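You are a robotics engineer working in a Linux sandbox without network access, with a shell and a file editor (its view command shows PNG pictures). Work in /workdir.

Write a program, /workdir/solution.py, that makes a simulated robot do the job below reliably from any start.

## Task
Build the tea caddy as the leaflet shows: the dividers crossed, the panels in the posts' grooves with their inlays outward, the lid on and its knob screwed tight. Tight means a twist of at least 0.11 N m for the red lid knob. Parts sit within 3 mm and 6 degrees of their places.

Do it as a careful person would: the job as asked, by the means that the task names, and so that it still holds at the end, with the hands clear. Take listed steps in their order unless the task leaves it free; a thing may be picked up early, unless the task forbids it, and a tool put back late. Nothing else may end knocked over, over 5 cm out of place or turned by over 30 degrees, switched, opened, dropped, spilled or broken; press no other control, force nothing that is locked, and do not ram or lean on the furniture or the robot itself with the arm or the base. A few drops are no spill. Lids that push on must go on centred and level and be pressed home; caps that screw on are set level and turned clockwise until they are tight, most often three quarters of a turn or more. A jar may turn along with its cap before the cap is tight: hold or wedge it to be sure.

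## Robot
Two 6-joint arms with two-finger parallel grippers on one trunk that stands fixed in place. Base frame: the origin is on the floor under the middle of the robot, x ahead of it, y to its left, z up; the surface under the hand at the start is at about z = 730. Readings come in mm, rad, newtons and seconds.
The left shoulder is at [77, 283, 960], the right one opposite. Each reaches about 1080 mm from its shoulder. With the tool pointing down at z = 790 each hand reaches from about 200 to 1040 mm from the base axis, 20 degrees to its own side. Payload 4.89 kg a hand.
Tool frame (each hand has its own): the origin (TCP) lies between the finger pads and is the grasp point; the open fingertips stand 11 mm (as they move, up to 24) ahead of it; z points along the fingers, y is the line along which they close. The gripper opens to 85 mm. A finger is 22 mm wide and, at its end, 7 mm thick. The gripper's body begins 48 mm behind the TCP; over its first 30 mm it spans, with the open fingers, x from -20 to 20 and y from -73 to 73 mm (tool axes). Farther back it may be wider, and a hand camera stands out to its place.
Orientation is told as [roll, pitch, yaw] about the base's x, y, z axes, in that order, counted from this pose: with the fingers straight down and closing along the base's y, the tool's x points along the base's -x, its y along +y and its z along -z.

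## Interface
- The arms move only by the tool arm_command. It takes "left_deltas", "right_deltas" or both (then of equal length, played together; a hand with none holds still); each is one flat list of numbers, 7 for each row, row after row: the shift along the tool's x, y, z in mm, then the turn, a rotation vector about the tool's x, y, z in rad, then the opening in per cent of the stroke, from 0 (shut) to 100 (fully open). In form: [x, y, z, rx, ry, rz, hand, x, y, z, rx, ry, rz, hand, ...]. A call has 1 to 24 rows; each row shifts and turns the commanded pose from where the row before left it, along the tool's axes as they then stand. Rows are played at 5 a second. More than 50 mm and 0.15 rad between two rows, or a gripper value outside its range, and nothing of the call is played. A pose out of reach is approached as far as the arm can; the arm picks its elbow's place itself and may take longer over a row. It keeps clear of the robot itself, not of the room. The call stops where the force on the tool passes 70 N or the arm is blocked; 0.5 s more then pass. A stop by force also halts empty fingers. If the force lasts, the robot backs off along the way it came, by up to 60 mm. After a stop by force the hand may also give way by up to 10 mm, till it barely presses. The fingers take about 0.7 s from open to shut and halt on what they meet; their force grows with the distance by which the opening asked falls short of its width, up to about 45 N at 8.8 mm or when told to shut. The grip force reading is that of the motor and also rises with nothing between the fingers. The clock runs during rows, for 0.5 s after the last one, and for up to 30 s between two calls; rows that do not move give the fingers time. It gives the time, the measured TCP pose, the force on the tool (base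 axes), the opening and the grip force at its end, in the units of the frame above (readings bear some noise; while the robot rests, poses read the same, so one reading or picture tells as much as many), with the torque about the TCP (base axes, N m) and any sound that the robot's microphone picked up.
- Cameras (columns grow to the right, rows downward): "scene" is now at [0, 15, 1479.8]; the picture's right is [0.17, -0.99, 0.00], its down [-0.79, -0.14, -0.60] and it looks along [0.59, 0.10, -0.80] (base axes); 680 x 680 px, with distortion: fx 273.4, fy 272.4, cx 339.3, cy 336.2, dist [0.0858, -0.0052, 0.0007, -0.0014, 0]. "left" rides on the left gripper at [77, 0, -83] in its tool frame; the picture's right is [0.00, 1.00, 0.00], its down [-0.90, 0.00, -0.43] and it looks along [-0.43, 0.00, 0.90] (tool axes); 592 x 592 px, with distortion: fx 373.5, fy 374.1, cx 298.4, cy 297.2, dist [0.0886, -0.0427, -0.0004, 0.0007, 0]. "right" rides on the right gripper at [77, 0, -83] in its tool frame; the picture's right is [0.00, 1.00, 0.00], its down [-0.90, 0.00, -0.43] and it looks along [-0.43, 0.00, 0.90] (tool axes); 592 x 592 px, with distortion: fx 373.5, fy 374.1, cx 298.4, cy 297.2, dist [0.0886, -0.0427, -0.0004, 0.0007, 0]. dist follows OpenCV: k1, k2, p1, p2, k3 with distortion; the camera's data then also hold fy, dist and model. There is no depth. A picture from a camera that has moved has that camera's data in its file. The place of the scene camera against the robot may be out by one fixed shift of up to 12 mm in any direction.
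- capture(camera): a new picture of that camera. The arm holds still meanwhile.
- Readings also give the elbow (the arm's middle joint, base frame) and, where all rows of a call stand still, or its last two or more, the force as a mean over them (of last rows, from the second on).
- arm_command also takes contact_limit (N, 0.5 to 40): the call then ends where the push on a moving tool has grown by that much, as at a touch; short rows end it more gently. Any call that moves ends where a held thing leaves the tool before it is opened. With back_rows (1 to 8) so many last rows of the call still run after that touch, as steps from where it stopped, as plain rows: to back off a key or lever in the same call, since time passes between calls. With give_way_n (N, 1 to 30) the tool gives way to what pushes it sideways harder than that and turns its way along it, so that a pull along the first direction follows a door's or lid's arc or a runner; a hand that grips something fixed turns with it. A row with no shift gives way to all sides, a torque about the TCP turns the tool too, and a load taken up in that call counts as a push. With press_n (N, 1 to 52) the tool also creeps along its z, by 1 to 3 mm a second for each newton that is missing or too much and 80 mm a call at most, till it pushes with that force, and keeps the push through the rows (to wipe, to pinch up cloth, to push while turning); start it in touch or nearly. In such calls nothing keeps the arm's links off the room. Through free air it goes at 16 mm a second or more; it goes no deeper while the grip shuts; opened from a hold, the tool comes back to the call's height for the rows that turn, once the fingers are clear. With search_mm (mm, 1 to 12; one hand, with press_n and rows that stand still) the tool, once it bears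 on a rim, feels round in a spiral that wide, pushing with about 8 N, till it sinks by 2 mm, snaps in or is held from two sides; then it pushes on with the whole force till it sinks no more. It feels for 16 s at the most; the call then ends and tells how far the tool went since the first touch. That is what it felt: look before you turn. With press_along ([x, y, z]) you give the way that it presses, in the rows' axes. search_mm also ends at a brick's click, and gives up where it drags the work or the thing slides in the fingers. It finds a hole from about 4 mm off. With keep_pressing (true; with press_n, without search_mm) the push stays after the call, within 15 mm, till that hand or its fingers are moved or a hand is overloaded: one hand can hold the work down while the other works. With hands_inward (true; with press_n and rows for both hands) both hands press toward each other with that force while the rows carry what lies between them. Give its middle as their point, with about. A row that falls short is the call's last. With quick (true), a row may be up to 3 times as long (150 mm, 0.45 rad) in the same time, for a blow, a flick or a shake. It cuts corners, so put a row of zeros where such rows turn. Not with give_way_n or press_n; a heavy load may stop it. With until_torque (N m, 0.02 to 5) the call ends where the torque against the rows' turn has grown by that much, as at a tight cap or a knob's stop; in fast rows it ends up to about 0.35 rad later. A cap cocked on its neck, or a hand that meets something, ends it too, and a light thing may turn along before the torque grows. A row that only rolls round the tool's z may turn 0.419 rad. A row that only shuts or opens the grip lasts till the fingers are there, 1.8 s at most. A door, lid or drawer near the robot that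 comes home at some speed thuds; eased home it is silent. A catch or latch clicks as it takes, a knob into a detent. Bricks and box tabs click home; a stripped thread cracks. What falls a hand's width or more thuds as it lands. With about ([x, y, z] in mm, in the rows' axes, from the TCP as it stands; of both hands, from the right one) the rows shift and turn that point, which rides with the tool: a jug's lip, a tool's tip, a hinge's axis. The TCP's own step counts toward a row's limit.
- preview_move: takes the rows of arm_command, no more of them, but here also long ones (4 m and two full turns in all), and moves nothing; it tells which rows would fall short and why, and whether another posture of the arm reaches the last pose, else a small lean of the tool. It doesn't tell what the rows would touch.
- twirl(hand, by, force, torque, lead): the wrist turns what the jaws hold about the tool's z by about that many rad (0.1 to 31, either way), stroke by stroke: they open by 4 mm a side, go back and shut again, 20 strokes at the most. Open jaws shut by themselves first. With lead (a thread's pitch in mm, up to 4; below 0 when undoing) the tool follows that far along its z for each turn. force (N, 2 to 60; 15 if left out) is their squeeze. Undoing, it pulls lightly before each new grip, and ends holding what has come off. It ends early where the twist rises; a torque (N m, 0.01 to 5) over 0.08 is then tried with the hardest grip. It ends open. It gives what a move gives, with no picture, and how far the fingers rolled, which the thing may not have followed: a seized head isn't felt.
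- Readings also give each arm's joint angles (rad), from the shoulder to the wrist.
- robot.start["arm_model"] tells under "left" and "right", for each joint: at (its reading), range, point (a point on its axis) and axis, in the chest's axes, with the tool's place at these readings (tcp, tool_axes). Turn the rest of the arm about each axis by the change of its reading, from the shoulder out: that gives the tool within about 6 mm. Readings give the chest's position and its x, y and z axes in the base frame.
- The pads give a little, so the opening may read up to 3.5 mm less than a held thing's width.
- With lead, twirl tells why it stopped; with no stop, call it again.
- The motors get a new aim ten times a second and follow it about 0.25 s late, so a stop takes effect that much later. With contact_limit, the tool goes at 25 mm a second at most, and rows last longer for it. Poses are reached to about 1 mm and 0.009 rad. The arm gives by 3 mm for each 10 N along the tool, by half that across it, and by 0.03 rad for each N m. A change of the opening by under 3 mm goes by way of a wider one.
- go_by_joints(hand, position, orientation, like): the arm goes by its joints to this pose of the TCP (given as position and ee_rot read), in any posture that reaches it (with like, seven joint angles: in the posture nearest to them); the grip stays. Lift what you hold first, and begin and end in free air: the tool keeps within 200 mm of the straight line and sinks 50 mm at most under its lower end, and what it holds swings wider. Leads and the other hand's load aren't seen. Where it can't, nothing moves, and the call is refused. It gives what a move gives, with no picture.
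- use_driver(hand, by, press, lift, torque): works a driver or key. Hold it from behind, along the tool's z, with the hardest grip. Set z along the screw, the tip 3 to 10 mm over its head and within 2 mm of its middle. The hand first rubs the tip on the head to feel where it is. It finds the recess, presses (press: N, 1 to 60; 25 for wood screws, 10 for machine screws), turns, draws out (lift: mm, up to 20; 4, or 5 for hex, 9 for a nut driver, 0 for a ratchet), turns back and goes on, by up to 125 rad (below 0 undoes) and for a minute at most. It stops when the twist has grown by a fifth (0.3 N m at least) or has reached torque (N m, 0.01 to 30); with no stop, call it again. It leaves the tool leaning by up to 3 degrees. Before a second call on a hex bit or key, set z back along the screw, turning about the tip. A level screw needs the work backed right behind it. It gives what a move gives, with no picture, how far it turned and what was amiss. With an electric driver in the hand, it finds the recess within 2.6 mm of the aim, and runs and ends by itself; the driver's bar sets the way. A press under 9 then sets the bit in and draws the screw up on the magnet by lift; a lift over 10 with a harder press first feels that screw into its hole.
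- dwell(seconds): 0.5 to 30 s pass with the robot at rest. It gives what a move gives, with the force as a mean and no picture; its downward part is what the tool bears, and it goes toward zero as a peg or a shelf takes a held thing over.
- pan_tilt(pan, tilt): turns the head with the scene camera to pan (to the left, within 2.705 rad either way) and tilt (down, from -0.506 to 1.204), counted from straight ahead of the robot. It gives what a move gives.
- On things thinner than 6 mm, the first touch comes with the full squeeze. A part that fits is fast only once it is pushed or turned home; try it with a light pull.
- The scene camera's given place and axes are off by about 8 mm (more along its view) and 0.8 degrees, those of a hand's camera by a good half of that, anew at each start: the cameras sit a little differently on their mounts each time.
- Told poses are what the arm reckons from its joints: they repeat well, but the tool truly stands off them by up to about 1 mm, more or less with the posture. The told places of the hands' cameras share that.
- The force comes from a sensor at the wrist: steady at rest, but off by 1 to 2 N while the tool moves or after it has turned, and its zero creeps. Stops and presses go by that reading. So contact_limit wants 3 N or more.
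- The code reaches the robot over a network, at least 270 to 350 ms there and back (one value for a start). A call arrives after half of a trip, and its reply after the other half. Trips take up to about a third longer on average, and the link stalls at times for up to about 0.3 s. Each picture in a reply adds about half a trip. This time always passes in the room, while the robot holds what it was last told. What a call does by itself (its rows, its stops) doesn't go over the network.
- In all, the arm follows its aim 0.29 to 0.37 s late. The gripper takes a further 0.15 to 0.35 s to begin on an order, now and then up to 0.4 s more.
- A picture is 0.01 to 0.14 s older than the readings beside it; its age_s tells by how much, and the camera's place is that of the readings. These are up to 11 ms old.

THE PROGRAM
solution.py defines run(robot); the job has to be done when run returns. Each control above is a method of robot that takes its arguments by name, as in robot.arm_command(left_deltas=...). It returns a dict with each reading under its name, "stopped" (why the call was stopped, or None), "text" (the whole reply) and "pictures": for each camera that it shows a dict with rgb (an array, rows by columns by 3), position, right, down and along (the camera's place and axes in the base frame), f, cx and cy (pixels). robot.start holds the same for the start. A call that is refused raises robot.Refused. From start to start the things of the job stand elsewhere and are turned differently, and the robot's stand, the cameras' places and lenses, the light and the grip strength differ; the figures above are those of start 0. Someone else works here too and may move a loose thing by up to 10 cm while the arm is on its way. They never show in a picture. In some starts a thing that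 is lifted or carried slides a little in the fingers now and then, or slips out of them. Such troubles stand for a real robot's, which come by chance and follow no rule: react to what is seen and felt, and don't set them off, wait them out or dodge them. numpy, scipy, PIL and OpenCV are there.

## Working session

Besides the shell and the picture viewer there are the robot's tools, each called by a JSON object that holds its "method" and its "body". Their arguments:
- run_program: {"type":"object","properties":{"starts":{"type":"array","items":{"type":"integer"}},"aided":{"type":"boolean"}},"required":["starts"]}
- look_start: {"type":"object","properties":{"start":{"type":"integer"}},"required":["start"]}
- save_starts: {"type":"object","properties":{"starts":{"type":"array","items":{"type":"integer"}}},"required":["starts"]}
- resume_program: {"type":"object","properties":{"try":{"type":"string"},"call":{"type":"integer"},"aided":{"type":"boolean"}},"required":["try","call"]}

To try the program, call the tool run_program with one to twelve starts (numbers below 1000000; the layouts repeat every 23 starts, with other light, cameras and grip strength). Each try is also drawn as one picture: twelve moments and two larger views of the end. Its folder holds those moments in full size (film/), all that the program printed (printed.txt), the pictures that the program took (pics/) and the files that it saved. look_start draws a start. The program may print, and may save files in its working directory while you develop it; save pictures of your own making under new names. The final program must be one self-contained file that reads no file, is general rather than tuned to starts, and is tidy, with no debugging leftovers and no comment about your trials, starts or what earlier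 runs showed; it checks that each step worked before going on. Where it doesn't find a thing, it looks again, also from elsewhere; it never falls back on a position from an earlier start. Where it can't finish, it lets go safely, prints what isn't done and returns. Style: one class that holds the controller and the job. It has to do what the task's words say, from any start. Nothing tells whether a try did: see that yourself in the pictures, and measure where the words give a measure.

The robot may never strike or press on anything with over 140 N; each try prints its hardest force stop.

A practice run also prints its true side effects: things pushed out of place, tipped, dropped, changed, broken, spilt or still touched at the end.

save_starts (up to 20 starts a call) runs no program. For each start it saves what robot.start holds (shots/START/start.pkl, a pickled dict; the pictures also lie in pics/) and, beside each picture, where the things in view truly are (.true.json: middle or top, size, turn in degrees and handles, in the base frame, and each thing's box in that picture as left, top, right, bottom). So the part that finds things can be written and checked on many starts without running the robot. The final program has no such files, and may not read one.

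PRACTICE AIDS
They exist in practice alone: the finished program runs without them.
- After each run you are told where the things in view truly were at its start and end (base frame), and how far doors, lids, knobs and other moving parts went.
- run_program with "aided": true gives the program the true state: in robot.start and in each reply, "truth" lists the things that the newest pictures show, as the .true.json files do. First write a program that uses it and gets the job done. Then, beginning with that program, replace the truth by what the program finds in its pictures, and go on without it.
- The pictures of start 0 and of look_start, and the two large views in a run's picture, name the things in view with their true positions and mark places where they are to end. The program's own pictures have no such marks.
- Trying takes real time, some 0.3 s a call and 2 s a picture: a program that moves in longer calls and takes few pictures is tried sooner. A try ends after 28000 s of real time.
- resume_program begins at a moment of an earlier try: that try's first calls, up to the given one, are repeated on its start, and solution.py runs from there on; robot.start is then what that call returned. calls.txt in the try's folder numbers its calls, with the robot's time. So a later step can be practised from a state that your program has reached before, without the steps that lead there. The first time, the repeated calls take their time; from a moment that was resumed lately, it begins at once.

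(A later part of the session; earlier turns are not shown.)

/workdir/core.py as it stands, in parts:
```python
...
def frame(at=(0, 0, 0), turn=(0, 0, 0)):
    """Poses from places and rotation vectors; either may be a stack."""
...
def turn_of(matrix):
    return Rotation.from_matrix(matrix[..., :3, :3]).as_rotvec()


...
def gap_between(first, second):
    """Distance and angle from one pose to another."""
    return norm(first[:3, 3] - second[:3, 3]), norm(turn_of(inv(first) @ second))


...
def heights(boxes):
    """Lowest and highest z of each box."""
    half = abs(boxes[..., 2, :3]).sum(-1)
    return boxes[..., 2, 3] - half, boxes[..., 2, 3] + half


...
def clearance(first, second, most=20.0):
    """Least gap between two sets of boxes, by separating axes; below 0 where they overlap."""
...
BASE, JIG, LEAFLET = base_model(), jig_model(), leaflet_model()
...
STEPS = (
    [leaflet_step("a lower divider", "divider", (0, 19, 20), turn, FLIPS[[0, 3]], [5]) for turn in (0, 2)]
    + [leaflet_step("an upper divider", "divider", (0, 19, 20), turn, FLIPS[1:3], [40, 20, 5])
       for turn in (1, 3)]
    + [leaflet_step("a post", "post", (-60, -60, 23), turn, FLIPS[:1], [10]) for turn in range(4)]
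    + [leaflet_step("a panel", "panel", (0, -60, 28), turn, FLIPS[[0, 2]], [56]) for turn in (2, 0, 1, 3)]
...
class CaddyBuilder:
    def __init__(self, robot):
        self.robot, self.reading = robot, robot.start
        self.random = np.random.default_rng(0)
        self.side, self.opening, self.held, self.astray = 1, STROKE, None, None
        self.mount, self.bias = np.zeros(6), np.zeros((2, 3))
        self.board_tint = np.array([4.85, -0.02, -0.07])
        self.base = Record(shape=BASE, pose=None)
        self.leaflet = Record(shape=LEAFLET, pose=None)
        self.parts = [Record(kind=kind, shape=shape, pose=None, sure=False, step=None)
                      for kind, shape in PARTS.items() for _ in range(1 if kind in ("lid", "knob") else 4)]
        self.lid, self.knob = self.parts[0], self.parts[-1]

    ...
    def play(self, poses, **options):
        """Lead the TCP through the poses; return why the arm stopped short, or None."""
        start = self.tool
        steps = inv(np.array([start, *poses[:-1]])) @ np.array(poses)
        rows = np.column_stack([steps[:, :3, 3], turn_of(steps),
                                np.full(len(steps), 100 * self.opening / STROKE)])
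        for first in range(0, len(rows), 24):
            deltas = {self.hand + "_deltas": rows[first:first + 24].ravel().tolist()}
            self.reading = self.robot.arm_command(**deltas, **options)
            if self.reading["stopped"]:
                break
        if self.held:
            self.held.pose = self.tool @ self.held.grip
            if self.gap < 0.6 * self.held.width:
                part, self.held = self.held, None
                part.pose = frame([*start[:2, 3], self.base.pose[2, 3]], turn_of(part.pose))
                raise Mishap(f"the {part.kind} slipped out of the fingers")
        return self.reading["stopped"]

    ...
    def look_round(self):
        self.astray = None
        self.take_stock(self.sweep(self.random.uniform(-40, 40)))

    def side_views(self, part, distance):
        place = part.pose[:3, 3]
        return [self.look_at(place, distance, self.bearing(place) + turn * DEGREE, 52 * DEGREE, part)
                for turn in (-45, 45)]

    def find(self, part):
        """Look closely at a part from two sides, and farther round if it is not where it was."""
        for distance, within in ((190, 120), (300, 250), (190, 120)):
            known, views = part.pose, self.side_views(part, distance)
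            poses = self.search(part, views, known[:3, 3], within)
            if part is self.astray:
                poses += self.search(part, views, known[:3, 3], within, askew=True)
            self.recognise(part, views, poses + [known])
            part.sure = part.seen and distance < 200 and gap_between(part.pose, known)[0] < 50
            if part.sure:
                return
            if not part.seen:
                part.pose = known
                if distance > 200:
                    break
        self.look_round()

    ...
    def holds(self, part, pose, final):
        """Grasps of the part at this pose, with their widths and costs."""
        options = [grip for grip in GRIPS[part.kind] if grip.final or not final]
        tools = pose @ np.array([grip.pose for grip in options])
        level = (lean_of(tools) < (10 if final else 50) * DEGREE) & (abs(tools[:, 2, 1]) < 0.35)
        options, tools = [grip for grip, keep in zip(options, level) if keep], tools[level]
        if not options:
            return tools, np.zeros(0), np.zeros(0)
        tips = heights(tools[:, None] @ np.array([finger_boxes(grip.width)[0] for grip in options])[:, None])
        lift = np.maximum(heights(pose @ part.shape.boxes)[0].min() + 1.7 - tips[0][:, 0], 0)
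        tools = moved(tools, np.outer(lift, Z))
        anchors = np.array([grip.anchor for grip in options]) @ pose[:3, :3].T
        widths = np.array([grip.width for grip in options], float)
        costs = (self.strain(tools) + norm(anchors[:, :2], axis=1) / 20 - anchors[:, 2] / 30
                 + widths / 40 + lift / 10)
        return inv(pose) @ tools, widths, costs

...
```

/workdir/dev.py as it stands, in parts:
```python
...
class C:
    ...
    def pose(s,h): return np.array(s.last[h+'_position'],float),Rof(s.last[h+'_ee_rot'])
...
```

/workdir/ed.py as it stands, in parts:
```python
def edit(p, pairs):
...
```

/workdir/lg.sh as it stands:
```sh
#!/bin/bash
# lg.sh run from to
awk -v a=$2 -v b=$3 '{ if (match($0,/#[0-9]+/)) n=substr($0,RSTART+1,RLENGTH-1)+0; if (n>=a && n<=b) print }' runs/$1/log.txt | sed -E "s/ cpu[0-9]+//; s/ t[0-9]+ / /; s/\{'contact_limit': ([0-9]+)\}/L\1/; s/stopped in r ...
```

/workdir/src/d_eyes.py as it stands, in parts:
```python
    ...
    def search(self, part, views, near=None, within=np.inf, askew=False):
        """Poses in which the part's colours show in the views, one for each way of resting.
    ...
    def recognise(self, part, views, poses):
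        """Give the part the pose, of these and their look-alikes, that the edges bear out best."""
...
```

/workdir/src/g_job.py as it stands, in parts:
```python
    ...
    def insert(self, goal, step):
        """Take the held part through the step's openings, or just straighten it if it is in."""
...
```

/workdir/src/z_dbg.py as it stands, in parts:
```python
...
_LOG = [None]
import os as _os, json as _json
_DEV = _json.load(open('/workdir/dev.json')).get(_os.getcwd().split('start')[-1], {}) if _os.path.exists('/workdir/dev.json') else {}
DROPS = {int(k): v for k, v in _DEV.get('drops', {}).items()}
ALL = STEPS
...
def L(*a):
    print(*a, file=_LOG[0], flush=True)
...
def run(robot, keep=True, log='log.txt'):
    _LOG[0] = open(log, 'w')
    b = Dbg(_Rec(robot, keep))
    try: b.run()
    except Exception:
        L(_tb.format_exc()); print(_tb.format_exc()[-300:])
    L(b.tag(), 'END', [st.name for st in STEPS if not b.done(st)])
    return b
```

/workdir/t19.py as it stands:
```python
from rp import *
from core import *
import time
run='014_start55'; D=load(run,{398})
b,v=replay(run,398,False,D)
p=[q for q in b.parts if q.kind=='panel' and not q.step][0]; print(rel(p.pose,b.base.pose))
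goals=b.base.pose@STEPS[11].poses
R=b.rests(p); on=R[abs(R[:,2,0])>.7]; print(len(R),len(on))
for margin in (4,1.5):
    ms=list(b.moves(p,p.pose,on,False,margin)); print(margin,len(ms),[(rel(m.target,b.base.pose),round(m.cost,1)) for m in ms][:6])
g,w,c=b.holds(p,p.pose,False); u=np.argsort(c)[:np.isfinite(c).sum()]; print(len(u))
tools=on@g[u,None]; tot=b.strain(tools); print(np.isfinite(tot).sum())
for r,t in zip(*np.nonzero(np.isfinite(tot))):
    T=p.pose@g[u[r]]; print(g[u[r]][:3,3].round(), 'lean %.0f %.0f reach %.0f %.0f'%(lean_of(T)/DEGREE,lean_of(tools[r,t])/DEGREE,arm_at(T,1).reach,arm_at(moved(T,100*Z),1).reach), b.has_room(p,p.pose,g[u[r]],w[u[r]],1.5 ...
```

```bash
cd /workdir; cat > e.py <<'E'
from ed import edit
edit('f_plan.py', [('''        lift = np.maximum(heights(pose @ part.shape.boxes)[0].min() + 1.7 - tips[0][:, 0], 0)
''','''        own = pose @ part.shape.boxes
        floor = heights(own)[0].min() - clearance(own, self.base.pose @ JIG.boxes[:2], 0)
        lift = np.maximum(floor + 1.7 - tips[0][:, 0], 0)
''')])
edit('d0_class.py', [('''                part.pose = frame([*start[:2, 3], self.base.pose[2, 3]], turn_of(part.pose))
''','''                ends = np.array([self.tool, start])[:, :2, 3]
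                part.pose, *part.trail = frame(np.insert(ends, 2, self.base.pose[2, 3], 1), turn_of(part.pose))
'''),
('pose=None, sure=False, step=None)','pose=None, trail=[], sure=False, step=None)')])
edit('e_look.py', [(('    def find(self, part):', None), '''    def find_near(self, part):
        """Look closely at a part from two sides, and farther round if it is not where it was."""
        for distance, within in ((190, 120), (300, 250), (190, 120)):
            known, views = part.pose, self.side_views(part, distance)
            poses = self.search(part, views, known[:3, 3], within)
            if part is self.astray:
                poses += self.search(part, views, known[:3, 3], within, askew=True)
            self.recognise(part, views, poses + [known])
            part.sure = part.seen and distance < 200 and gap_between(part.pose, known)[0] < 50
            if not part.seen:
                part.pose = known
            if part.sure or not part.seen and distance > 200:
                return

    def find(self, part):
        """Look for a part where it was, then where it may have fallen, then everywhere."""
        places, part.trail = [part.pose, *part.trail], []
        for part.pose in places:
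            self.find_near(part)
            if part.sure:
                return
        self.look_round()
''')])
edit('z_dbg.py', [(("import os as _os, json", "def L("), '''_DEV, DROPS, ALL = {}, {}, STEPS
'''),
('''    _LOG[0] = open(log, 'w')
''','''    _LOG[0] = open(log, 'w')
    _DEV.update(_DEVS.get('%.0f' % robot.start['left_position'][0], _DEVS.get('any', {}))); DROPS.update({int(k): v for k, v in _DEV.get('drops', {}).items()}); L('dev', _DEV)
    if _DEV.get('random'):
        g = np.random.default_rng(int(abs(robot.start['left_position'][0]) * 10)); DROPS.update({int(k): [round(g.uniform(-0.1, 1.15), 2).clip(0, 1), 0, 0] for k in g.choice(14, _DEV['random'], replace=False)}); L(DROPS)
''')])
E
sed -i 's/round(g.uniform(-0.1, 1.15), 2).clip(0, 1)/float(np.clip(round(g.uniform(-0.1, 1.15), 2), 0, 1))/' e.py
python3 e.py; cat > mk.sh <<'E'
#!/bin/bash
cd /workdir/src; cat a_geo.py b_models.py c_pic.py d0_class.py d_eyes.py e_look.py f_plan.py g_job.py > ../core.py
cd ..; if [ "$1" = final ]; then cp core.py solution.py; else cat core.py src/z_dbg.py > solution.py; echo "_DEVS = $(cat dev.json 2>/dev/null || echo {})" >> solution.py; fi
E
sed -i 's/"50"/"547"/; s/"53"/"557"/; s/"51"/"483"/; s/"55"/"544"/; s/"58"/"484"/; s/"57"/"466"/' dev.json; ./mk.sh; tail -8 solution.py; python3 t19.py | head -4; grep -n "DROPS\|_DEV" mock.py; OMP_NUM_THREADS=1 timeout 300 python3 mock.py 7 | tail -5
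```

```text
    L(b.tag(), 'END', [st.name for st in STEPS if not b.done(st)])
    return b
_DEVS = {"547": {"drops": {"0":[0.35,0,0], "4":[0.6,0,0], "8":[0.5,0,0], "12":[0.5,0,0], "13":[0.5,0,0]}},
 "557": {"drops": {"1":[1,0,0], "5":[1,0,0], "9":[1,0,0], "12":[1,0,0], "13":[1,0,0]}},
 "483": {"drops": {"2":[0.85,0,0], "6":[0.8,0,0], "10":[0.8,0,0], "13":[0.85,0,0]}},
 "544": {"drops": {"0":[0.05,0,0], "7":[0.1,0,0], "8":[0.05,0,0], "12":[0.75,0,0]}},
 "484": {"drops": {"0":[0.65,0,0], "2":[1,0,0], "11":[0.3,0,0], "13":[0.1,0,0]}},
 "466": {"drops": {"1":[0.45,0,0], "4":[1,-30,30], "10":[1,0,0], "12":[0.9,0,0]}}}
[361.07  57.58 -12.65] [-69.53 -68.74  69.35]
192 16
4 4 [('[-185.   139.    38.5] [  0. -90.   0.]', np.float64(9.9)), ('[-185.    71.    38.5] [  0. -90.   0.]', np.float64(9.9)), ('[-185.     3.    38.5] [  0. -90.   0.]', np.float64(9.9)), ('[-185.   -65.    38.5] [  0. -90.   0.]', np.float64(9.9))]
1.5 8 [('[-185.   -65.    38.5] [-0. 90.  0.]', np.float64(8.7)), ('[-185.     3.    38.5] [-0. 90.  0.]', np.float64(8.7)), ('[-185.    71.    38.5] [-0. 90.  0.]', np.float64(8.8)), ('[-185.   139.    38.5] [-0. 90.  0.]', np.float64(8.8)), ('[-185.   139.    38.5] [  0. -90.   0.]', np.float64(9.9)), ('[-185.    71.    38.5] [  0. -90.   0.]', np.float64(9.9))]
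The caddy is built.
7 sim 725 s, 392 calls, cpu 57, picks 19, minc 99.0 14
```

{"method": "run_program", "body": {"starts": [50,53,51,55,58,57], "aided": true}}

```text
start 50: the program ran to its end; ended at 927 s after 432 calls; force stops 0; side effects: none; picture: runs/015_start50/film.png
truly, at the start (base frame, mm): grooved corner post middle [858.0, 64.0, 772.0], turned -118.0 degrees; inlaid side panel middle [824.0, 371.0, 767.0], turned -135.0 degrees; slotted divider middle [923.0, 470.0, 759.0], turned -135.0 degrees; grooved corner post middle [632.0, 304.0, 763.0], turned -64.0 degrees; inlaid side panel middle [872.0, 323.0, 767.0], turned -135.0 degrees; slotted divider middle [971.0, 422.0, 759.0], turned -135.0 degrees; grooved corner post middle [522.0, -58.0, 772.0], turned -74.0 degrees; inlaid side panel middle [920.0, 275.0, 767.0], turned -135.0 degrees; slotted divider middle [1019.0, 374.0, 759.0], turned -135.0 degrees; grooved corner post middle [467.0, -25.0, 772.0], turned 35.0 degrees; inlaid side panel middle [968.0, 227.0, 767.0], turned -135.0 degrees; slotted divider middle [1067.0, 326.0, 759.0], turned -135.0 degrees; veneered caddy lid middle [694.0, -92.0, 756.0], turned 48.0 degrees; red lid knob middle [437.0, -106.0, 745.0], turned -164.0 degrees; caddy base middle [739.0, 194.0, 749.0], turned -135.0 degrees; caddy parts board middle [767.0, 166.0, 740.0], turned -135.0 degrees
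truly, at the end (base frame, mm): grooved corner post middle [654.0, 195.0, 778.0], turned -45.0 degrees; grooved corner post middle [740.0, 279.0, 778.0], turned -134.0 degrees; inlaid side panel middle [697.0, 237.0, 783.0], turned -136.0 degrees; inlaid side panel middle [696.0, 152.0, 783.0], turned -45.0 degrees; grooved corner post middle [739.0, 109.0, 778.0], turned 45.0 degrees; veneered caddy lid middle [739.0, 193.0, 822.0], turned 45.0 degrees; red lid knob middle [739.0, 193.0, 848.0], turned -140.0 degrees; rough oak board middle [679.0, -651.0, 791.0], turned 45.0 degrees
The caddy is built.

start 53: the program ran to its end; ended at 986 s after 460 calls; force stops 0; side effects: none; picture: runs/015_start53/film.png
truly, at the start (base frame, mm): grooved corner post middle [930.0, -575.0, 763.0], turned 127.0 degrees; inlaid side panel middle [895.0, -270.0, 767.0], turned -180.0 degrees; slotted divider middle [1035.0, -270.0, 759.0], turned -180.0 degrees; grooved corner post middle [799.0, -207.0, 763.0], turned -49.0 degrees; inlaid side panel middle [895.0, -338.0, 767.0], turned -180.0 degrees; slotted divider middle [1035.0, -338.0, 759.0], turned -180.0 degrees; grooved corner post middle [556.0, -462.0, 772.0], turned -84.0 degrees; inlaid side panel middle [895.0, -406.0, 767.0], turned -180.0 degrees; slotted divider middle [1035.0, -406.0, 759.0], turned -180.0 degrees; grooved corner post middle [645.0, -202.0, 763.0], turned 163.0 degrees; inlaid side panel middle [895.0, -474.0, 767.0], turned -180.0 degrees; slotted divider middle [1035.0, -474.0, 759.0], turned -180.0 degrees; veneered caddy lid middle [329.0, -302.0, 756.0], turned 110.0 degrees; red lid knob middle [435.0, -464.0, 754.0], turned -6.0 degrees; caddy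 leaflet middle [662.0, -722.0, 863.0], turned 180.0 degrees; caddy base middle [710.0, -335.0, 749.0], turned -180.0 degrees
truly, at the end (base frame, mm): inlaid side panel middle [711.0, -275.0, 783.0], turned 179.0 degrees; slotted divider middle [710.0, -316.0, 775.0], turned 180.0 degrees; grooved corner post middle [651.0, -274.0, 778.0], turned -90.0 degrees; slotted divider middle [710.0, -354.0, 775.0], turned 180.0 degrees; grooved corner post middle [650.0, -395.0, 778.0], turned -1.0 degrees; inlaid side panel middle [650.0, -335.0, 783.0], turned -90.0 degrees; slotted divider middle [729.0, -335.0, 775.0], turned 90.0 degrees; grooved corner post middle [771.0, -276.0, 778.0], turned -180.0 degrees; veneered caddy lid middle [711.0, -334.0, 822.0], turned 180.0 degrees; red lid knob middle [711.0, -334.0, 848.0], turned 14.0 degrees; caddy base middle [710.0, -335.0, 749.0], turned 180.0 degrees; caddy parts board middle [710.0, -375.0, 740.0], turned -180.0 degrees
The caddy is built.

start 51: the program ran to its end; ended at 969 s after 431 calls; force stops 0; side effects: none; picture: runs/015_start51/film.png
truly, at the start (base frame, mm): grooved corner post middle [631.0, 255.0, 763.0], turned 167.0 degrees; inlaid side panel middle [824.0, 371.0, 767.0], turned -135.0 degrees; slotted divider middle [923.0, 470.0, 759.0], turned -135.0 degrees; grooved corner post middle [567.0, 156.0, 772.0], turned 35.0 degrees; inlaid side panel middle [872.0, 323.0, 767.0], turned -135.0 degrees; slotted divider middle [971.0, 422.0, 759.0], turned -135.0 degrees; grooved corner post middle [576.0, 244.0, 763.0], turned 88.0 degrees; inlaid side panel middle [920.0, 275.0, 767.0], turned -135.0 degrees; slotted divider middle [1019.0, 374.0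, 759.0], turned -135.0 degrees; grooved corner post middle [490.0, 64.0, 772.0], turned 122.0 degrees; inlaid side panel middle [968.0, 227.0, 767.0], turned -135.0 degrees; slotted divider middle [1067.0, 326.0, 759.0], turned -135.0 degrees; veneered caddy lid middle [619.0, -103.0, 756.0], turned 9.0 degrees; red lid knob middle [474.0, 9.0, 754.0], turned -88.0 degrees; caddy base middle [739.0, 194.0, 749.0], turned -135.0 degrees
truly, at the end (base frame, mm): grooved corner post middle [740.0, 280.0, 778.0], turned -136.0 degrees; grooved corner post middle [654.0, 196.0, 778.0], turned -46.0 degrees; inlaid side panel middle [696.0, 237.0, 783.0], turned -136.0 degrees; grooved corner post middle [738.0, 109.0, 778.0], turned 44.0 degrees; inlaid side panel middle [696.0, 153.0, 783.0], turned -46.0 degrees; veneered caddy lid middle [739.0, 195.0, 822.0], turned 45.0 degrees; red lid knob middle [739.0, 195.0, 848.0], turned -75.0 degrees; rough oak board middle [679.0, -651.0, 791.0], turned 45.0 degrees
The caddy is built.

start 55: the program ran to its end; ended at 1509 s after 736 calls; force stops 0; side effects: none; picture: runs/015_start55/film.png
truly, at the start (base frame, mm): grooved corner post middle [760.0, -78.0, 763.0], turned -18.0 degrees; inlaid side panel middle [824.0, 371.0, 767.0], turned -135.0 degrees; slotted divider middle [923.0, 470.0, 759.0], turned -135.0 degrees; grooved corner post middle [899.0, 58.0, 763.0], turned -172.0 degrees; inlaid side panel middle [872.0, 323.0, 767.0], turned -135.0 degrees; slotted divider middle [971.0, 422.0, 759.0], turned -135.0 degrees; grooved corner post middle [713.0, 363.0, 763.0], turned -29.0 degrees; inlaid side panel middle [920.0, 275.0, 767.0], turned -135.0 degrees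; slotted divider middle [1019.0, 374.0, 759.0], turned -135.0 degrees; grooved corner post middle [611.0, 219.0, 772.0], turned 136.0 degrees; inlaid side panel middle [968.0, 227.0, 767.0], turned -135.0 degrees; slotted divider middle [1067.0, 326.0, 759.0], turned -135.0 degrees; veneered caddy lid middle [585.0, 64.0, 756.0], turned -21.0 degrees; red lid knob middle [480.0, -13.0, 754.0], turned -129.0 degrees; caddy leaflet middle [951.0, -92.0, 863.0], turned -136.0 degrees; caddy base middle [739.0, 194.0, 749.0], turned -135.0 degrees
truly, at the end (base frame, mm): grooved corner post middle [654.0, 195.0, 778.0], turned -46.0 degrees; inlaid side panel middle [1009.0, 187.0, 744.0], turned 136.0 degrees; grooved corner post middle [738.0, 109.0, 778.0], turned 45.0 degrees; inlaid side panel middle [697.0, 237.0, 783.0], turned -135.0 degrees; grooved corner post middle [740.0, 279.0, 778.0], turned -136.0 degrees; inlaid side panel middle [696.0, 152.0, 783.0], turned -46.0 degrees; veneered caddy lid middle [740.0, 194.0, 822.0], turned -135.0 degrees; red lid knob middle [740.0, 194.0, 848.0], turned 63.0 degrees; rough oak board middle [679.0, -651.0, 791.0], turned 45.0 degrees
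a panel: the panel slipped out of the fingers
a panel: the fingers missed the panel
a panel: no panel was in sight
a panel: no panel was in sight
a panel: no panel was in sight
a panel: no panel was in sight
a panel: no panel was in sight
SKIP gave up on a panel
the knob: the knob does not sit right
the knob: no knob was in sight
the knob: no knob was in sight
the knob: the fingertips missed the knob
Not done: a panel

start 58: the program ran to its end; ended at 962 s after 452 calls; force stops 0; side effects: none; picture: runs/015_start58/film.png
truly, at the start (base frame, mm): grooved corner post middle [573.0, 219.0, 763.0], turned 40.0 degrees; inlaid side panel middle [824.0, 371.0, 767.0], turned -135.0 degrees; slotted divider middle [923.0, 470.0, 759.0], turned -135.0 degrees; grooved corner post middle [879.0, 45.0, 763.0], turned -119.0 degrees; inlaid side panel middle [872.0, 323.0, 767.0], turned -135.0 degrees; slotted divider middle [971.0, 422.0, 759.0], turned -135.0 degrees; grooved corner post middle [707.0, 372.0, 763.0], turned 37.0 degrees; inlaid side panel middle [920.0, 275.0, 767.0], turned -135.0 degrees; slotted divider middle [1019.0, 374.0, 759.0], turned -135.0 degrees; grooved corner post middle [578.0, 154.0, 772.0], turned -25.0 degrees; inlaid side panel middle [968.0, 227.0, 767.0], turned -135.0 degrees; slotted divider middle [1067.0, 326.0, 759.0], turned -135.0 degrees; veneered caddy lid middle [669.0, -58.0, 756.0], turned 31.0 degrees; red lid knob middle [421.0, 4.0, 754.0], turned -119.0 degrees; caddy base middle [739.0, 194.0, 749.0], turned -135.0 degrees; caddy leaflet middle [931.0, -122.0, 863.0], turned -140.0 degrees
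truly, at the end (base frame, mm): grooved corner post middle [739.0, 109.0, 778.0], turned 45.0 degrees; inlaid side panel middle [697.0, 237.0, 783.0], turned -136.0 degrees; grooved corner post middle [654.0, 195.0, 778.0], turned -46.0 degrees; inlaid side panel middle [696.0, 152.0, 783.0], turned -45.0 degrees; grooved corner post middle [739.0, 279.0, 778.0], turned -135.0 degrees; veneered caddy lid middle [739.0, 195.0, 822.0], turned 45.0 degrees; red lid knob middle [739.0, 195.0, 848.0], turned -103.0 degrees; rough oak board middle [679.0, -651.0, 791.0], turned 45.0 degrees
an upper divider: no divider was in sight
The caddy is built.

start 57: the program ran to its end; ended at 949 s after 468 calls; force stops 0; side effects: none; picture: runs/015_start57/film.png
truly, at the start (base frame, mm): grooved corner post middle [497.0, -493.0, 772.0], turned -11.0 degrees; inlaid side panel middle [895.0, -270.0, 767.0], turned -180.0 degrees; slotted divider middle [1035.0, -270.0, 759.0], turned -180.0 degrees; grooved corner post middle [518.0, -390.0, 772.0], turned 94.0 degrees; inlaid side panel middle [895.0, -338.0, 767.0], turned -180.0 degrees; slotted divider middle [1035.0, -338.0, 759.0], turned -180.0 degrees; grooved corner post middle [571.0, -562.0, 763.0], turned -104.0 degrees; inlaid side panel middle [895.0, -406.0, 767.0], turned -180.0 degrees; slotted divider middle [1035.0, -406.0, 759.0], turned -180.0 degrees; grooved corner post middle [856.0, -370.0, 772.0], turned -84.0 degrees; inlaid side panel middle [895.0, -474.0, 767.0], turned -180.0 degrees; slotted divider middle [1035.0, -474.0, 759.0], turned -180.0 degrees; veneered caddy lid middle [488.0, -266.0, 756.0], turned 91.0 degrees; red lid knob middle [459.0, -422.0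, 754.0], turned 81.0 degrees; caddy leaflet middle [603.0, -721.0, 863.0], turned -172.0 degrees; caddy parts board middle [710.0, -375.0, 740.0], turned -180.0 degrees
truly, at the end (base frame, mm): grooved corner post middle [649.0, -394.0, 778.0], turned -1.0 degrees; inlaid side panel middle [650.0, -334.0, 783.0], turned -90.0 degrees; slotted divider middle [710.0, -316.0, 775.0], turned 180.0 degrees; grooved corner post middle [771.0, -275.0, 778.0], turned 179.0 degrees; inlaid side panel middle [710.0, -274.0, 783.0], turned 180.0 degrees; slotted divider middle [710.0, -354.0, 775.0], turned 180.0 degrees; grooved corner post middle [651.0, -274.0, 778.0], turned -91.0 degrees; slotted divider middle [729.0, -335.0, 775.0], turned 90.0 degrees; inlaid side panel middle [710.0, -395.0, 783.0], turned -1.0 degrees; veneered caddy lid middle [710.0, -335.0, 822.0], turned 0.0 degrees; red lid knob middle [710.0, -335.0, 848.0], turned 102.0 degrees; caddy leaflet middle [603.0, -721.0, 863.0], turned -172.0 degrees; caddy base middle [710.0, -335.0, 749.0], turned 179.0 degrees; caddy parts board middle [710.0, -375.0, 740.0], turned -180.0 degrees
The caddy is built.
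```

```bash
cd /workdir; for s in 50 53 51 55 58 57; do echo "=== $s"; grep -E "^dev|MISHAP|TEST|DRAG|plan |END|stock|GAVE|Traceback" runs/015_start$s/log.txt | cut -c1-200; done; grep -n "TEST DROP" -B4 solution.py | cut -c1-200
```

```text
=== 50
dev {'drops': {'0': [0.35, 0, 0], '4': [0.6, 0, 0], '8': [0.5, 0, 0], '12': [0.5, 0, 0], '13': [0.5, 0, 0]}}
#31 t51 cpu18 stock: missing [] leaflet [ 62.85 289.25]
#432 t927 cpu42 END []
=== 53
dev {'drops': {'1': [1, 0, 0], '5': [1, 0, 0], '9': [1, 0, 0], '12': [1, 0, 0], '13': [1, 0, 0]}}
#31 t54 cpu18 stock: missing [] leaflet [ 51.48 297.57]
#460 t986 cpu44 END []
=== 51
dev {'drops': {'2': [0.85, 0, 0], '6': [0.8, 0, 0], '10': [0.8, 0, 0], '13': [0.85, 0, 0]}}
#31 t52 cpu18 stock: missing [] leaflet [  2.48 306.71]
#431 t968 cpu43 END []
=== 55
dev {'drops': {'0': [0.05, 0, 0], '7': [0.1, 0, 0], '8': [0.05, 0, 0], '12': [0.75, 0, 0]}}
#31 t50 cpu18 stock: missing [] leaflet [ 43.34 256.56]
   #280 t543 cpu40 MISHAP Mishap('the panel slipped out of the fingers')
   #377 t742 cpu48 MISHAP Mishap('the fingers missed the panel')
#443 t874 cpu55 stock: missing ['panel'] leaflet [ 39.7  259.37]
#461 t901 cpu57 stock: missing ['panel'] leaflet [ 56.04 260.98]
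   #461 t901 cpu57 MISHAP Mishap('no panel was in sight')
#479 t927 cpu59 stock: missing ['panel'] leaflet [ 40.58 260.56]
   #479 t927 cpu59 MISHAP Mishap('no panel was in sight')
#497 t953 cpu61 stock: missing ['panel'] leaflet [ 40.75 264.96]
   #497 t953 cpu61 MISHAP Mishap('no panel was in sight')
#515 t978 cpu63 stock: missing ['panel'] leaflet [ 41.18 262.9 ]
   #515 t978 cpu63 MISHAP Mishap('no panel was in sight')
#533 t1005 cpu65 stock: missing ['panel'] leaflet [ 38.84 258.91]
   #533 t1005 cpu65 MISHAP Mishap('no panel was in sight')
#533 t1005 cpu65 GAVE UP
   #589 t1224 cpu69 MISHAP Mishap('the knob does not sit right')
#615 t1267 cpu74 stock: missing ['panel', 'knob'] leaflet [ 38.58 265.18]
#633 t1294 cpu77 stock: missing ['panel', 'knob'] leaflet [ 53.24 261.55]
   #633 t1294 cpu77 MISHAP Mishap('no knob was in sight')
#651 t1323 cpu80 stock: missing ['panel'] leaflet [ 39.48 258.94]
   #651 t1323 cpu80 MISHAP Mishap('no knob was in sight')
   #651 t1323 cpu80 plan False 0s
   #655 t1336 cpu81 plan False 0s
   #655 t1336 cpu81 DRAG knob [ -3.8   -1.84 100.01] [-133.13   74.17    1.53]
   #657 t1343 cpu81 MISHAP Mishap('the fingertips missed the knob')
   #662 t1351 cpu82 plan False 0s
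   #662 t1351 cpu82 DRAG knob [-3.76 -1.59 99.87] [-131.67   81.34    3.86]
#693 t1410 cpu87 stock: missing ['panel'] leaflet [ 43.74 259.26]
#736 t1509 cpu90 END ['a panel']
=== 58
dev {'drops': {'0': [0.65, 0, 0], '2': [1, 0, 0], '11': [0.3, 0, 0], '13': [0.1, 0, 0]}}
#31 t48 cpu18 stock: missing ['divider'] leaflet [ 77.51 260.67]
#125 t233 cpu32 stock: missing [] leaflet [ 23.64 275.31]
   #125 t233 cpu32 MISHAP Mishap('no divider was in sight')
#452 t962 cpu57 END []
=== 57
dev {'drops': {'1': [0.45, 0, 0], '4': [1, -30, 30], '10': [1, 0, 0], '12': [0.9, 0, 0]}}
#31 t49 cpu17 stock: missing [] leaflet [110.67 296.37]
#468 t948 cpu44 END []
1621-    def travel(s, goal):
1622-        n = getattr(s, 'stepno', -1)
1623-        if s.held and n in DROPS and not hasattr(s.robot._r, 'world'):
1624-            f = DROPS.pop(n); s.get_clear(); end = s.lifted(goal); path = tool_line(s.tool, moved(s.tool, (end[:3, 3] - s.tool[:3, 3]) * f[0] + s.base.pose[:3, :3] @ (*f[1:], 0)), s.side)
1625:            s.glide(path); L('  ', s.tag(), 'TEST DROP at', s.rel(s.held.pose)); h, s.held = s.held, None
```

```bash
cd /workdir; ./lg.sh 015_start55 272 292 190; echo ...;  ./lg.sh 015_start55 352 443 190 | grep -v "sway\|align" | head -60; echo; ./lg.sh 015_start55 560 612 190; ./lg.sh 015_start58 31 31 190 | grep -v post
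```

```text
 #274 sway [0.14 0.43 -1.23 0.75 -1.63 0.06]
 #274 track post [-0.25 -0.15 0.2] [-0. 0.35 0.35] seen True n 196 q 0.42 TRUTH d [0.4 0.5 0.2] yaw 135.0 tilt 0
 #274 check [-0.25 -0.15 0.2] [-0. 0.35 0.35] True
#274 == 8 a panel
 #274 pick panel [-184.94 -64.9 11.52] [0.1 0.01 -0.06] final w 7.0 tcp [0. -0. 35.] lean 0>0 roll 38>-125 reach 659>666
 #276 track panel [-0.29 -0.27 -0.09] [-0.07 -0.11 0.01] seen True n 103 q 0.47 TRUTH d [0.2 0.6 -0.6] yaw -135.0 tilt 0
 #278 play 7 L7 F [0.0, 0.2, 0.0] gap 21.2 tool [-0.49 0.5 -0.1] [0. -0. -0.]
 #279 gap 6.8
 #280 MISHAP Mishap('the panel slipped out of the fingers')
 #284 recognise panel 5 [-186.18 -61.12 -0.16] [-0.82 0.36 -0.4] up [-0.01 -0.01 1.] seen False TRUTH d [33.8 -11.6 6.8] yaw -136.0 tilt 107
 #288 recognise panel 5 [-170.95 -99.36 -9.71] [1.47 -112.47 -139.71] up [-0.01 0.98 0.21] seen True TRUTH d [-4. 4.7 -2.7] yaw -136.0 tilt 107
 #292 recognise panel 5 [-170.62 -92.55 -7.55] [1.28 106.8 143.63] up [0. 0.96 0.29] seen True TRUTH d [0.5 -0.4 -0.5] yaw -136.0 tilt 107
 #292 pick panel [-184.93 3. 12.05] [0.35 -0.17 -0.32] final w 7.0 tcp [-0. 0. 35.] lean 0>0 roll 42>-125 reach 711>666
...
 #353 play 9 L7 F [0.4, -1.3, -0.2] gap 21.6 tool [0.14 0.14 -0.2] [0. -0. 0.]
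 #354 gap 6.8
 #358 track panel [-0.16 0.04 0.] [-0.02 0.31 -0.02] seen True n 93 q 0.49 TRUTH d [-0. 0.6 -0.5] yaw -45.0 tilt 0
 #360 play 3 L7 F [0.0, 0.8, 1.3] gap 6.8 held [0.06 0.39 61.34] [-0.29 0.02 0.52]
 #361 track panel [-0.16 0.04 -0.03] [-0.02 0.28 -0.] seen True n 94 q 0.49 TRUTH d [0.2 -0. -0.5] yaw -45.0 tilt 0
 #366 play 25 L5 F [0.3, 0.1, -0.8] gap 6.8 held [-0.08 -0.24 1.38] [0.45 0.2 0.14]
 #367 play 6 L5 F [0.4, -0.8, 0.3] TOUCH6 held [0.27 0.05 -0.22] [0.45 0.08 0.14]
 #367 seated [0.27 0.05 -0.22] [0.45 0.08 0.14]
 #371 track panel [0.13 0.35 0.07] [-0.08 -0.04 0.17] seen True n 76 q 0.55 TRUTH d [0.1 0.3 0.1] yaw -45.0 tilt 0
 #371 check [0.13 0.35 0.07] [-0.08 -0.04 0.17] True
#371 == 11 a panel
 #371 pick panel [-170.62 -92.55 -7.55] [1.28 106.8 143.63] REST [-185. 139. 38.5] [127.28 -0. 127.28] w 56.0 tcp [14. 22. 2.] lean 47>45 roll 8>-41 reach 753>677
 #373 track panel [-0.18 -0.07 0.09] [0.02 -0.03 0.08] seen True n 108 q 0.52 TRUTH d [0.5 -0.6 -0.6] yaw -136.0 tilt 107
 #375 play 17 L7 F [0.6, -0.9, 0.6] gap 70.4 tool [0.07 -0.09 -0.77] [0. 0.11 -0.04]
 #376 play 1 {} F [0.0, 1.0, 1.2] gap 0.0 stopped in row 1 (left hand): the held thing left the tool; the comman tool [1.85 1.25 -5.46] [-0.27 0.17 0.11]
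 #377 MISHAP Mishap('the fingers missed the panel')
 #382 recognise panel 4 [-169.14 -105.08 -12.93] [-0.15 127.28 126.85] up [-0. 1. -0.] seen True TRUTH d [0.6 0.4 0.1] yaw -135.0 tilt 90
 #382 pick panel [-169.14 -105.08 -12.93] [-0.15 127.28 126.85] REST [360. 58. -12.5] [69.27 69.3 69.3] w 56.0 tcp [-48. 19. 0.] lean 0>0 roll 39>-8 reach 584>539
 #384 track panel [-0.11 -0.28 -0.22] [-0.02 0.32 -0.12] seen True n 110 q 0.45 TRUTH d [0.4 0.5 -0.2] yaw -135.0 tilt 90
 #386 play 15 L7 F [0.1, -0.2, -0.3] gap 70.4 tool [1.2 -0.07 0.21] [0.29 0.34 -0.06]
 #387 gap 56.0
 #390 play 27 L7 F [-0.3, 0.9, 1.8] TOUCH24 held [-1.71 -0.08 0.25] [0.07 -0.07 0.]
 #397 recognise panel 4 [360.24 56.57 -12.73] [69.37 69.43 68.95] up [-0. 1. -0.] seen True TRUTH d [0.4 -0.1 0.3] yaw 135.0 tilt 90
 #397 pick panel [360.24 56.57 -12.73] [69.37 69.43 68.95] REST [-185. 139. 38.5] [127.28 -0. 127.28] w 56.0 tcp [-11. 20. -0.] lean 45>45 roll -4>-41 reach 777>682
 #399 track panel [-0.43 0.04 0.19] [-0. -0.04 -0.01] seen True n 68 q 0.51 TRUTH d [-0.1 0.1 0.3] yaw 135.0 tilt 90
 #401 play 16 L7 F [-0.1, 0.8, -0.2] gap 70.0 tool [-0.76 -0.07 -0.34] [-0. -0. -0.]
 #402 gap 56.0
 #405 track panel [0.38 -0.42 0.06] [-0.01 0.06 -0.11] seen True n 51 q 0.42 TRUTH d [0. -0.3 0.4] yaw -94.0 tilt 91
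 #407 play 16 L7 F [0.1, 0.2, -0.1] gap 56.0 held [15.37 0.14 0.42] [0.11 -0.68 0.01]
 #408 track panel [-3.77 -1.88 0.05] [-0.05 0.19 1.] seen True SHIFT n 55 q 0.45 TRUTH d [1.2 -1.4 -4.] yaw -39.0 tilt 90
 #411 play 9 L5 F [-0.1, -0.6, 0.9] TOUCH9 held [6.22 0.52 -0.03] [-0.1 -0.45 0.56]
 #412 play 9 L5 F [0.5, 0.3, 2.3] TOUCH5 held [6.4 0.34 -0.34] [-0.09 -0.17 0.22]
 #413 play 9 L8 F [0.2, 0.3, 0.3] TOUCH8 held [6.25 0.66 -0.] [-0.16 -0.45 0.62]
 #414 play 9 L12 F [0.2, -0.3, 1.3] TOUCH8 held [6.08 0.08 -0.24] [-0.32 -0.29 0.45]
 #414 seated [6.08 0.08 -0.24] [-0.32 -0.29 0.45]
 #421 recognise panel 5 [-186.52 187. -12.12] [67.78 -69.64 -66.78] up [0.04 1. 0.] seen False TRUTH d [-5.6 6.1 -1.1] yaw 136.0 tilt 90
 #425 recognise panel 5 [-188.56 192.18 -14.42] [64.44 -73.58 -68.4] up [0.08 1. -0.] seen False TRUTH d [-0.5 3.9 -3.4] yaw 136.0 tilt 90
 #443 recognise lid 1 [200.65 -15.93 0.39] [-0.15 0.16 113.49] up [-0. 0. 1.] seen True TRUTH d [0. 0. -0.6] yaw -21.0 tilt 0
 #443 recognise panel 1 [-188.32 225.97 -20.72] [52.66 -85.55 -93.52] up [-0.03 1. 0.07] seen False TRUTH d [23.2 -20.2 -9.7] yaw 136.0 tilt 90
 #443 recognise knob 3 [329.78 -36.01 -1.34] [0.61 -0.55 164.72] up [0.01 -0.01 1.] seen True TRUTH d [0.5 -0. -0.3] yaw -129.0 tilt 0
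#443 stock: missing ['panel'] leaflet [39.7 259.37]

 #562 recognise knob 4 [329.92 -35.91 -0.96] [0.16 0.82 -116.94] up [-0.01 -0.01 1.] seen True TRUTH d [0.5 -0.2 0.] yaw -129.0 tilt 0
 #562 pick knob [329.92 -35.91 -0.96] [0.16 0.82 -116.94] final w 30.0 tcp [0. 0. 19.] lean 1>0 roll 6>-7 reach 489>621
 #564 track knob [-0.04 0.09 -0.1] [-0.01 0.01 0.01] seen True n 88 q 0.48 TRUTH d [0.4 -0.3 -0.1] yaw -129.0 tilt 0
 #566 play 18 L7 F [-0.3, 0.7, -0.4] gap 44.0 tool [0.14 0.27 0.1] [0. -0. -0.]
 #567 gap 29.2
 #570 track knob [0.03 0.18 -0.21] [0.31 -0.32 0.] seen True n 99 q 0.34 TRUTH d [-0.3 0.4 -0.1] yaw -117.0 tilt 1
 #571 align 1 [0.1 0.27 25.82] [-0.6 0.09 0.11] foot [0.08 0.11] aim [-0. 0.]
 #572 play 3 L7 F [-0.3, -0.6, 0.1] gap 29.2 held [-0.18 -0.02 12.22] [-0.6 0.09 0.11]
 #573 track knob [0.07 0.21 -0.19] [0.28 -0.29 0.] seen True n 96 q 0.32 TRUTH d [-0.2 0.1 -0.2] yaw -117.0 tilt 0
 #574 align 1 [0. 0.55 9.68] [-0.73 -0.29 0.09] foot [0.08 0.36] aim [0.21 0.33]
 #575 play 9 L5 F [-0.1, 0.4, -0.2] TOUCH9 held [-0.09 0.47 4.68] [-0.69 -0.17 0.09]
 #577 lid test [-0.46 0.21 4.53] [-0.02 0.63 -0.28] TRUTH d [0.3 0.6 -0.7] yaw 45.0 tilt 0
 #578 play 10 L5 F [-0.4, -0.4, 0.7] TOUCH9 held [-0.22 -0.09 5.07] [-0.6 -0.27 0.05]
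 #579 twirl None ['fingers rolled: 9.006', 'strokes: 5']
 #581 twirl None ['fingers rolled: 9.006', 'strokes: 4']
 #583 twirl the twist at the wrist rose to the torque asked for ['fingers rolled: 7.313', 'strokes: 5']
 #585 sway [0.08 0.12 0.06 -0.32 1.46 -2.43]
 #585 track knob [-0.02 -4.7 -0.16] [-0.43 0.25 0.28] seen True SHIFT n 111 q 0.41 TRUTH d [0.9 0.8 -0.4] yaw -129.0 tilt 0
 #589 check [-0.3 -4.27 0.32] [-0.44 -0.05 7.35] True
 #589 MISHAP Mishap('the knob does not sit right')
 #593 recognise knob 4 [-3.19 0.42 92.91] [0.02 0.2 -99.63] up [-0. -0. 1.] seen False TRUTH d [0.8 0.5 -0.1] yaw -129.0 tilt 0
 #597 recognise knob 4 [-2.88 0.51 93.15] [0.89 0.71 -92.18] up [-0.02 0. 1.] seen False TRUTH d [0.7 0.2 0.2] yaw -129.0 tilt 0
#31 calib [738.93 194.31 755.88] [-0. -0. -135.01] [-1.37 -4.44 10.39 -0.77 -9.44 -2.44] sway [0.18 0.15 0.17 1.08 0.65 0.63]
 #31 recognise lid 1 [228.02 129.3 1.01] [0.17 -0.17 166.06] up [0. -0. 1.] seen True TRUTH d [0.1 -0.3 0.9] yaw 31.0 tilt 0
 #31 recognise panel 2 [-184.85 70.99 12.03] [0.44 -0.09 -0.15] up [0. 0.01 1.] seen True TRUTH d [-0.2 -0.2 0.9] yaw -135.0 tilt 0
 #31 recognise panel 2 [-184.88 138.76 12.24] [0.58 -0.25 -0.42] up [0. 0.01 1.] seen True TRUTH d [-0.2 -0.1 1.1] yaw -135.0 tilt 0
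 #31 recognise panel 2 [-184.94 3.01 11.91] [0.18 -0.01 -0.13] up [0. 0. 1.] seen True TRUTH d [-0.1 -0.1 0.8] yaw -135.0 tilt 0
 #31 recognise panel 2 [-185.07 -64.8 11.81] [0.45 0.02 0.07] up [-0. 0.01 1.] seen True TRUTH d [0. -0. 0.7] yaw -135.0 tilt 0
 #31 recognise divider 2 [-324.81 -64.98 4.16] [0.09 0.1 -0.04] up [-0. 0. 1.] seen True TRUTH d [-0.3 -0.1 1.] yaw -135.0 tilt 0
 #31 recognise divider 2 [-324.81 2.95 4.19] [-0.02 0.09 -0.03] up [-0. -0. 1.] seen True TRUTH d [-0.3 -0.2 1.1] yaw -135.0 tilt 0
 #31 recognise divider 2 [-324.86 70.9 4.35] [-179.74 0.06 0.06] up [-0. -0. -1.] seen True TRUTH d [-0.2 -0.2 1.2] yaw -135.0 tilt 180
 #31 recognise divider 1 [-286.24 138.44 4.77] [2.74 178.51 0.74] up [-0.03 0.01 -1.] seen False TRUTH d [-27.8 -27.2 1.7] yaw -135.0 tilt 180
 #31 recognise knob 3 [359.98 -89.47 -1.88] [-0.27 -0.13 164.27] up [-0. -0. 1.] seen True TRUTH d [0.1 -0.9 0.] yaw -119.0 tilt 0
#31 stock: missing ['divider'] leaflet [77.51 260.67]
#31 == 0 a lower divider
 #31 pick divider [-324.81 -64.98 4.16] [0.09 0.1 -0.04] final w 5.0 tcp [-0. -0. 26.] lean 0>0 roll 33>54 reach 756>626
```

```bash
cd /workdir; python3 rl.py 420 3 015_start55:419f,421f,423f,425,284,292
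```

```text
(no output)
```

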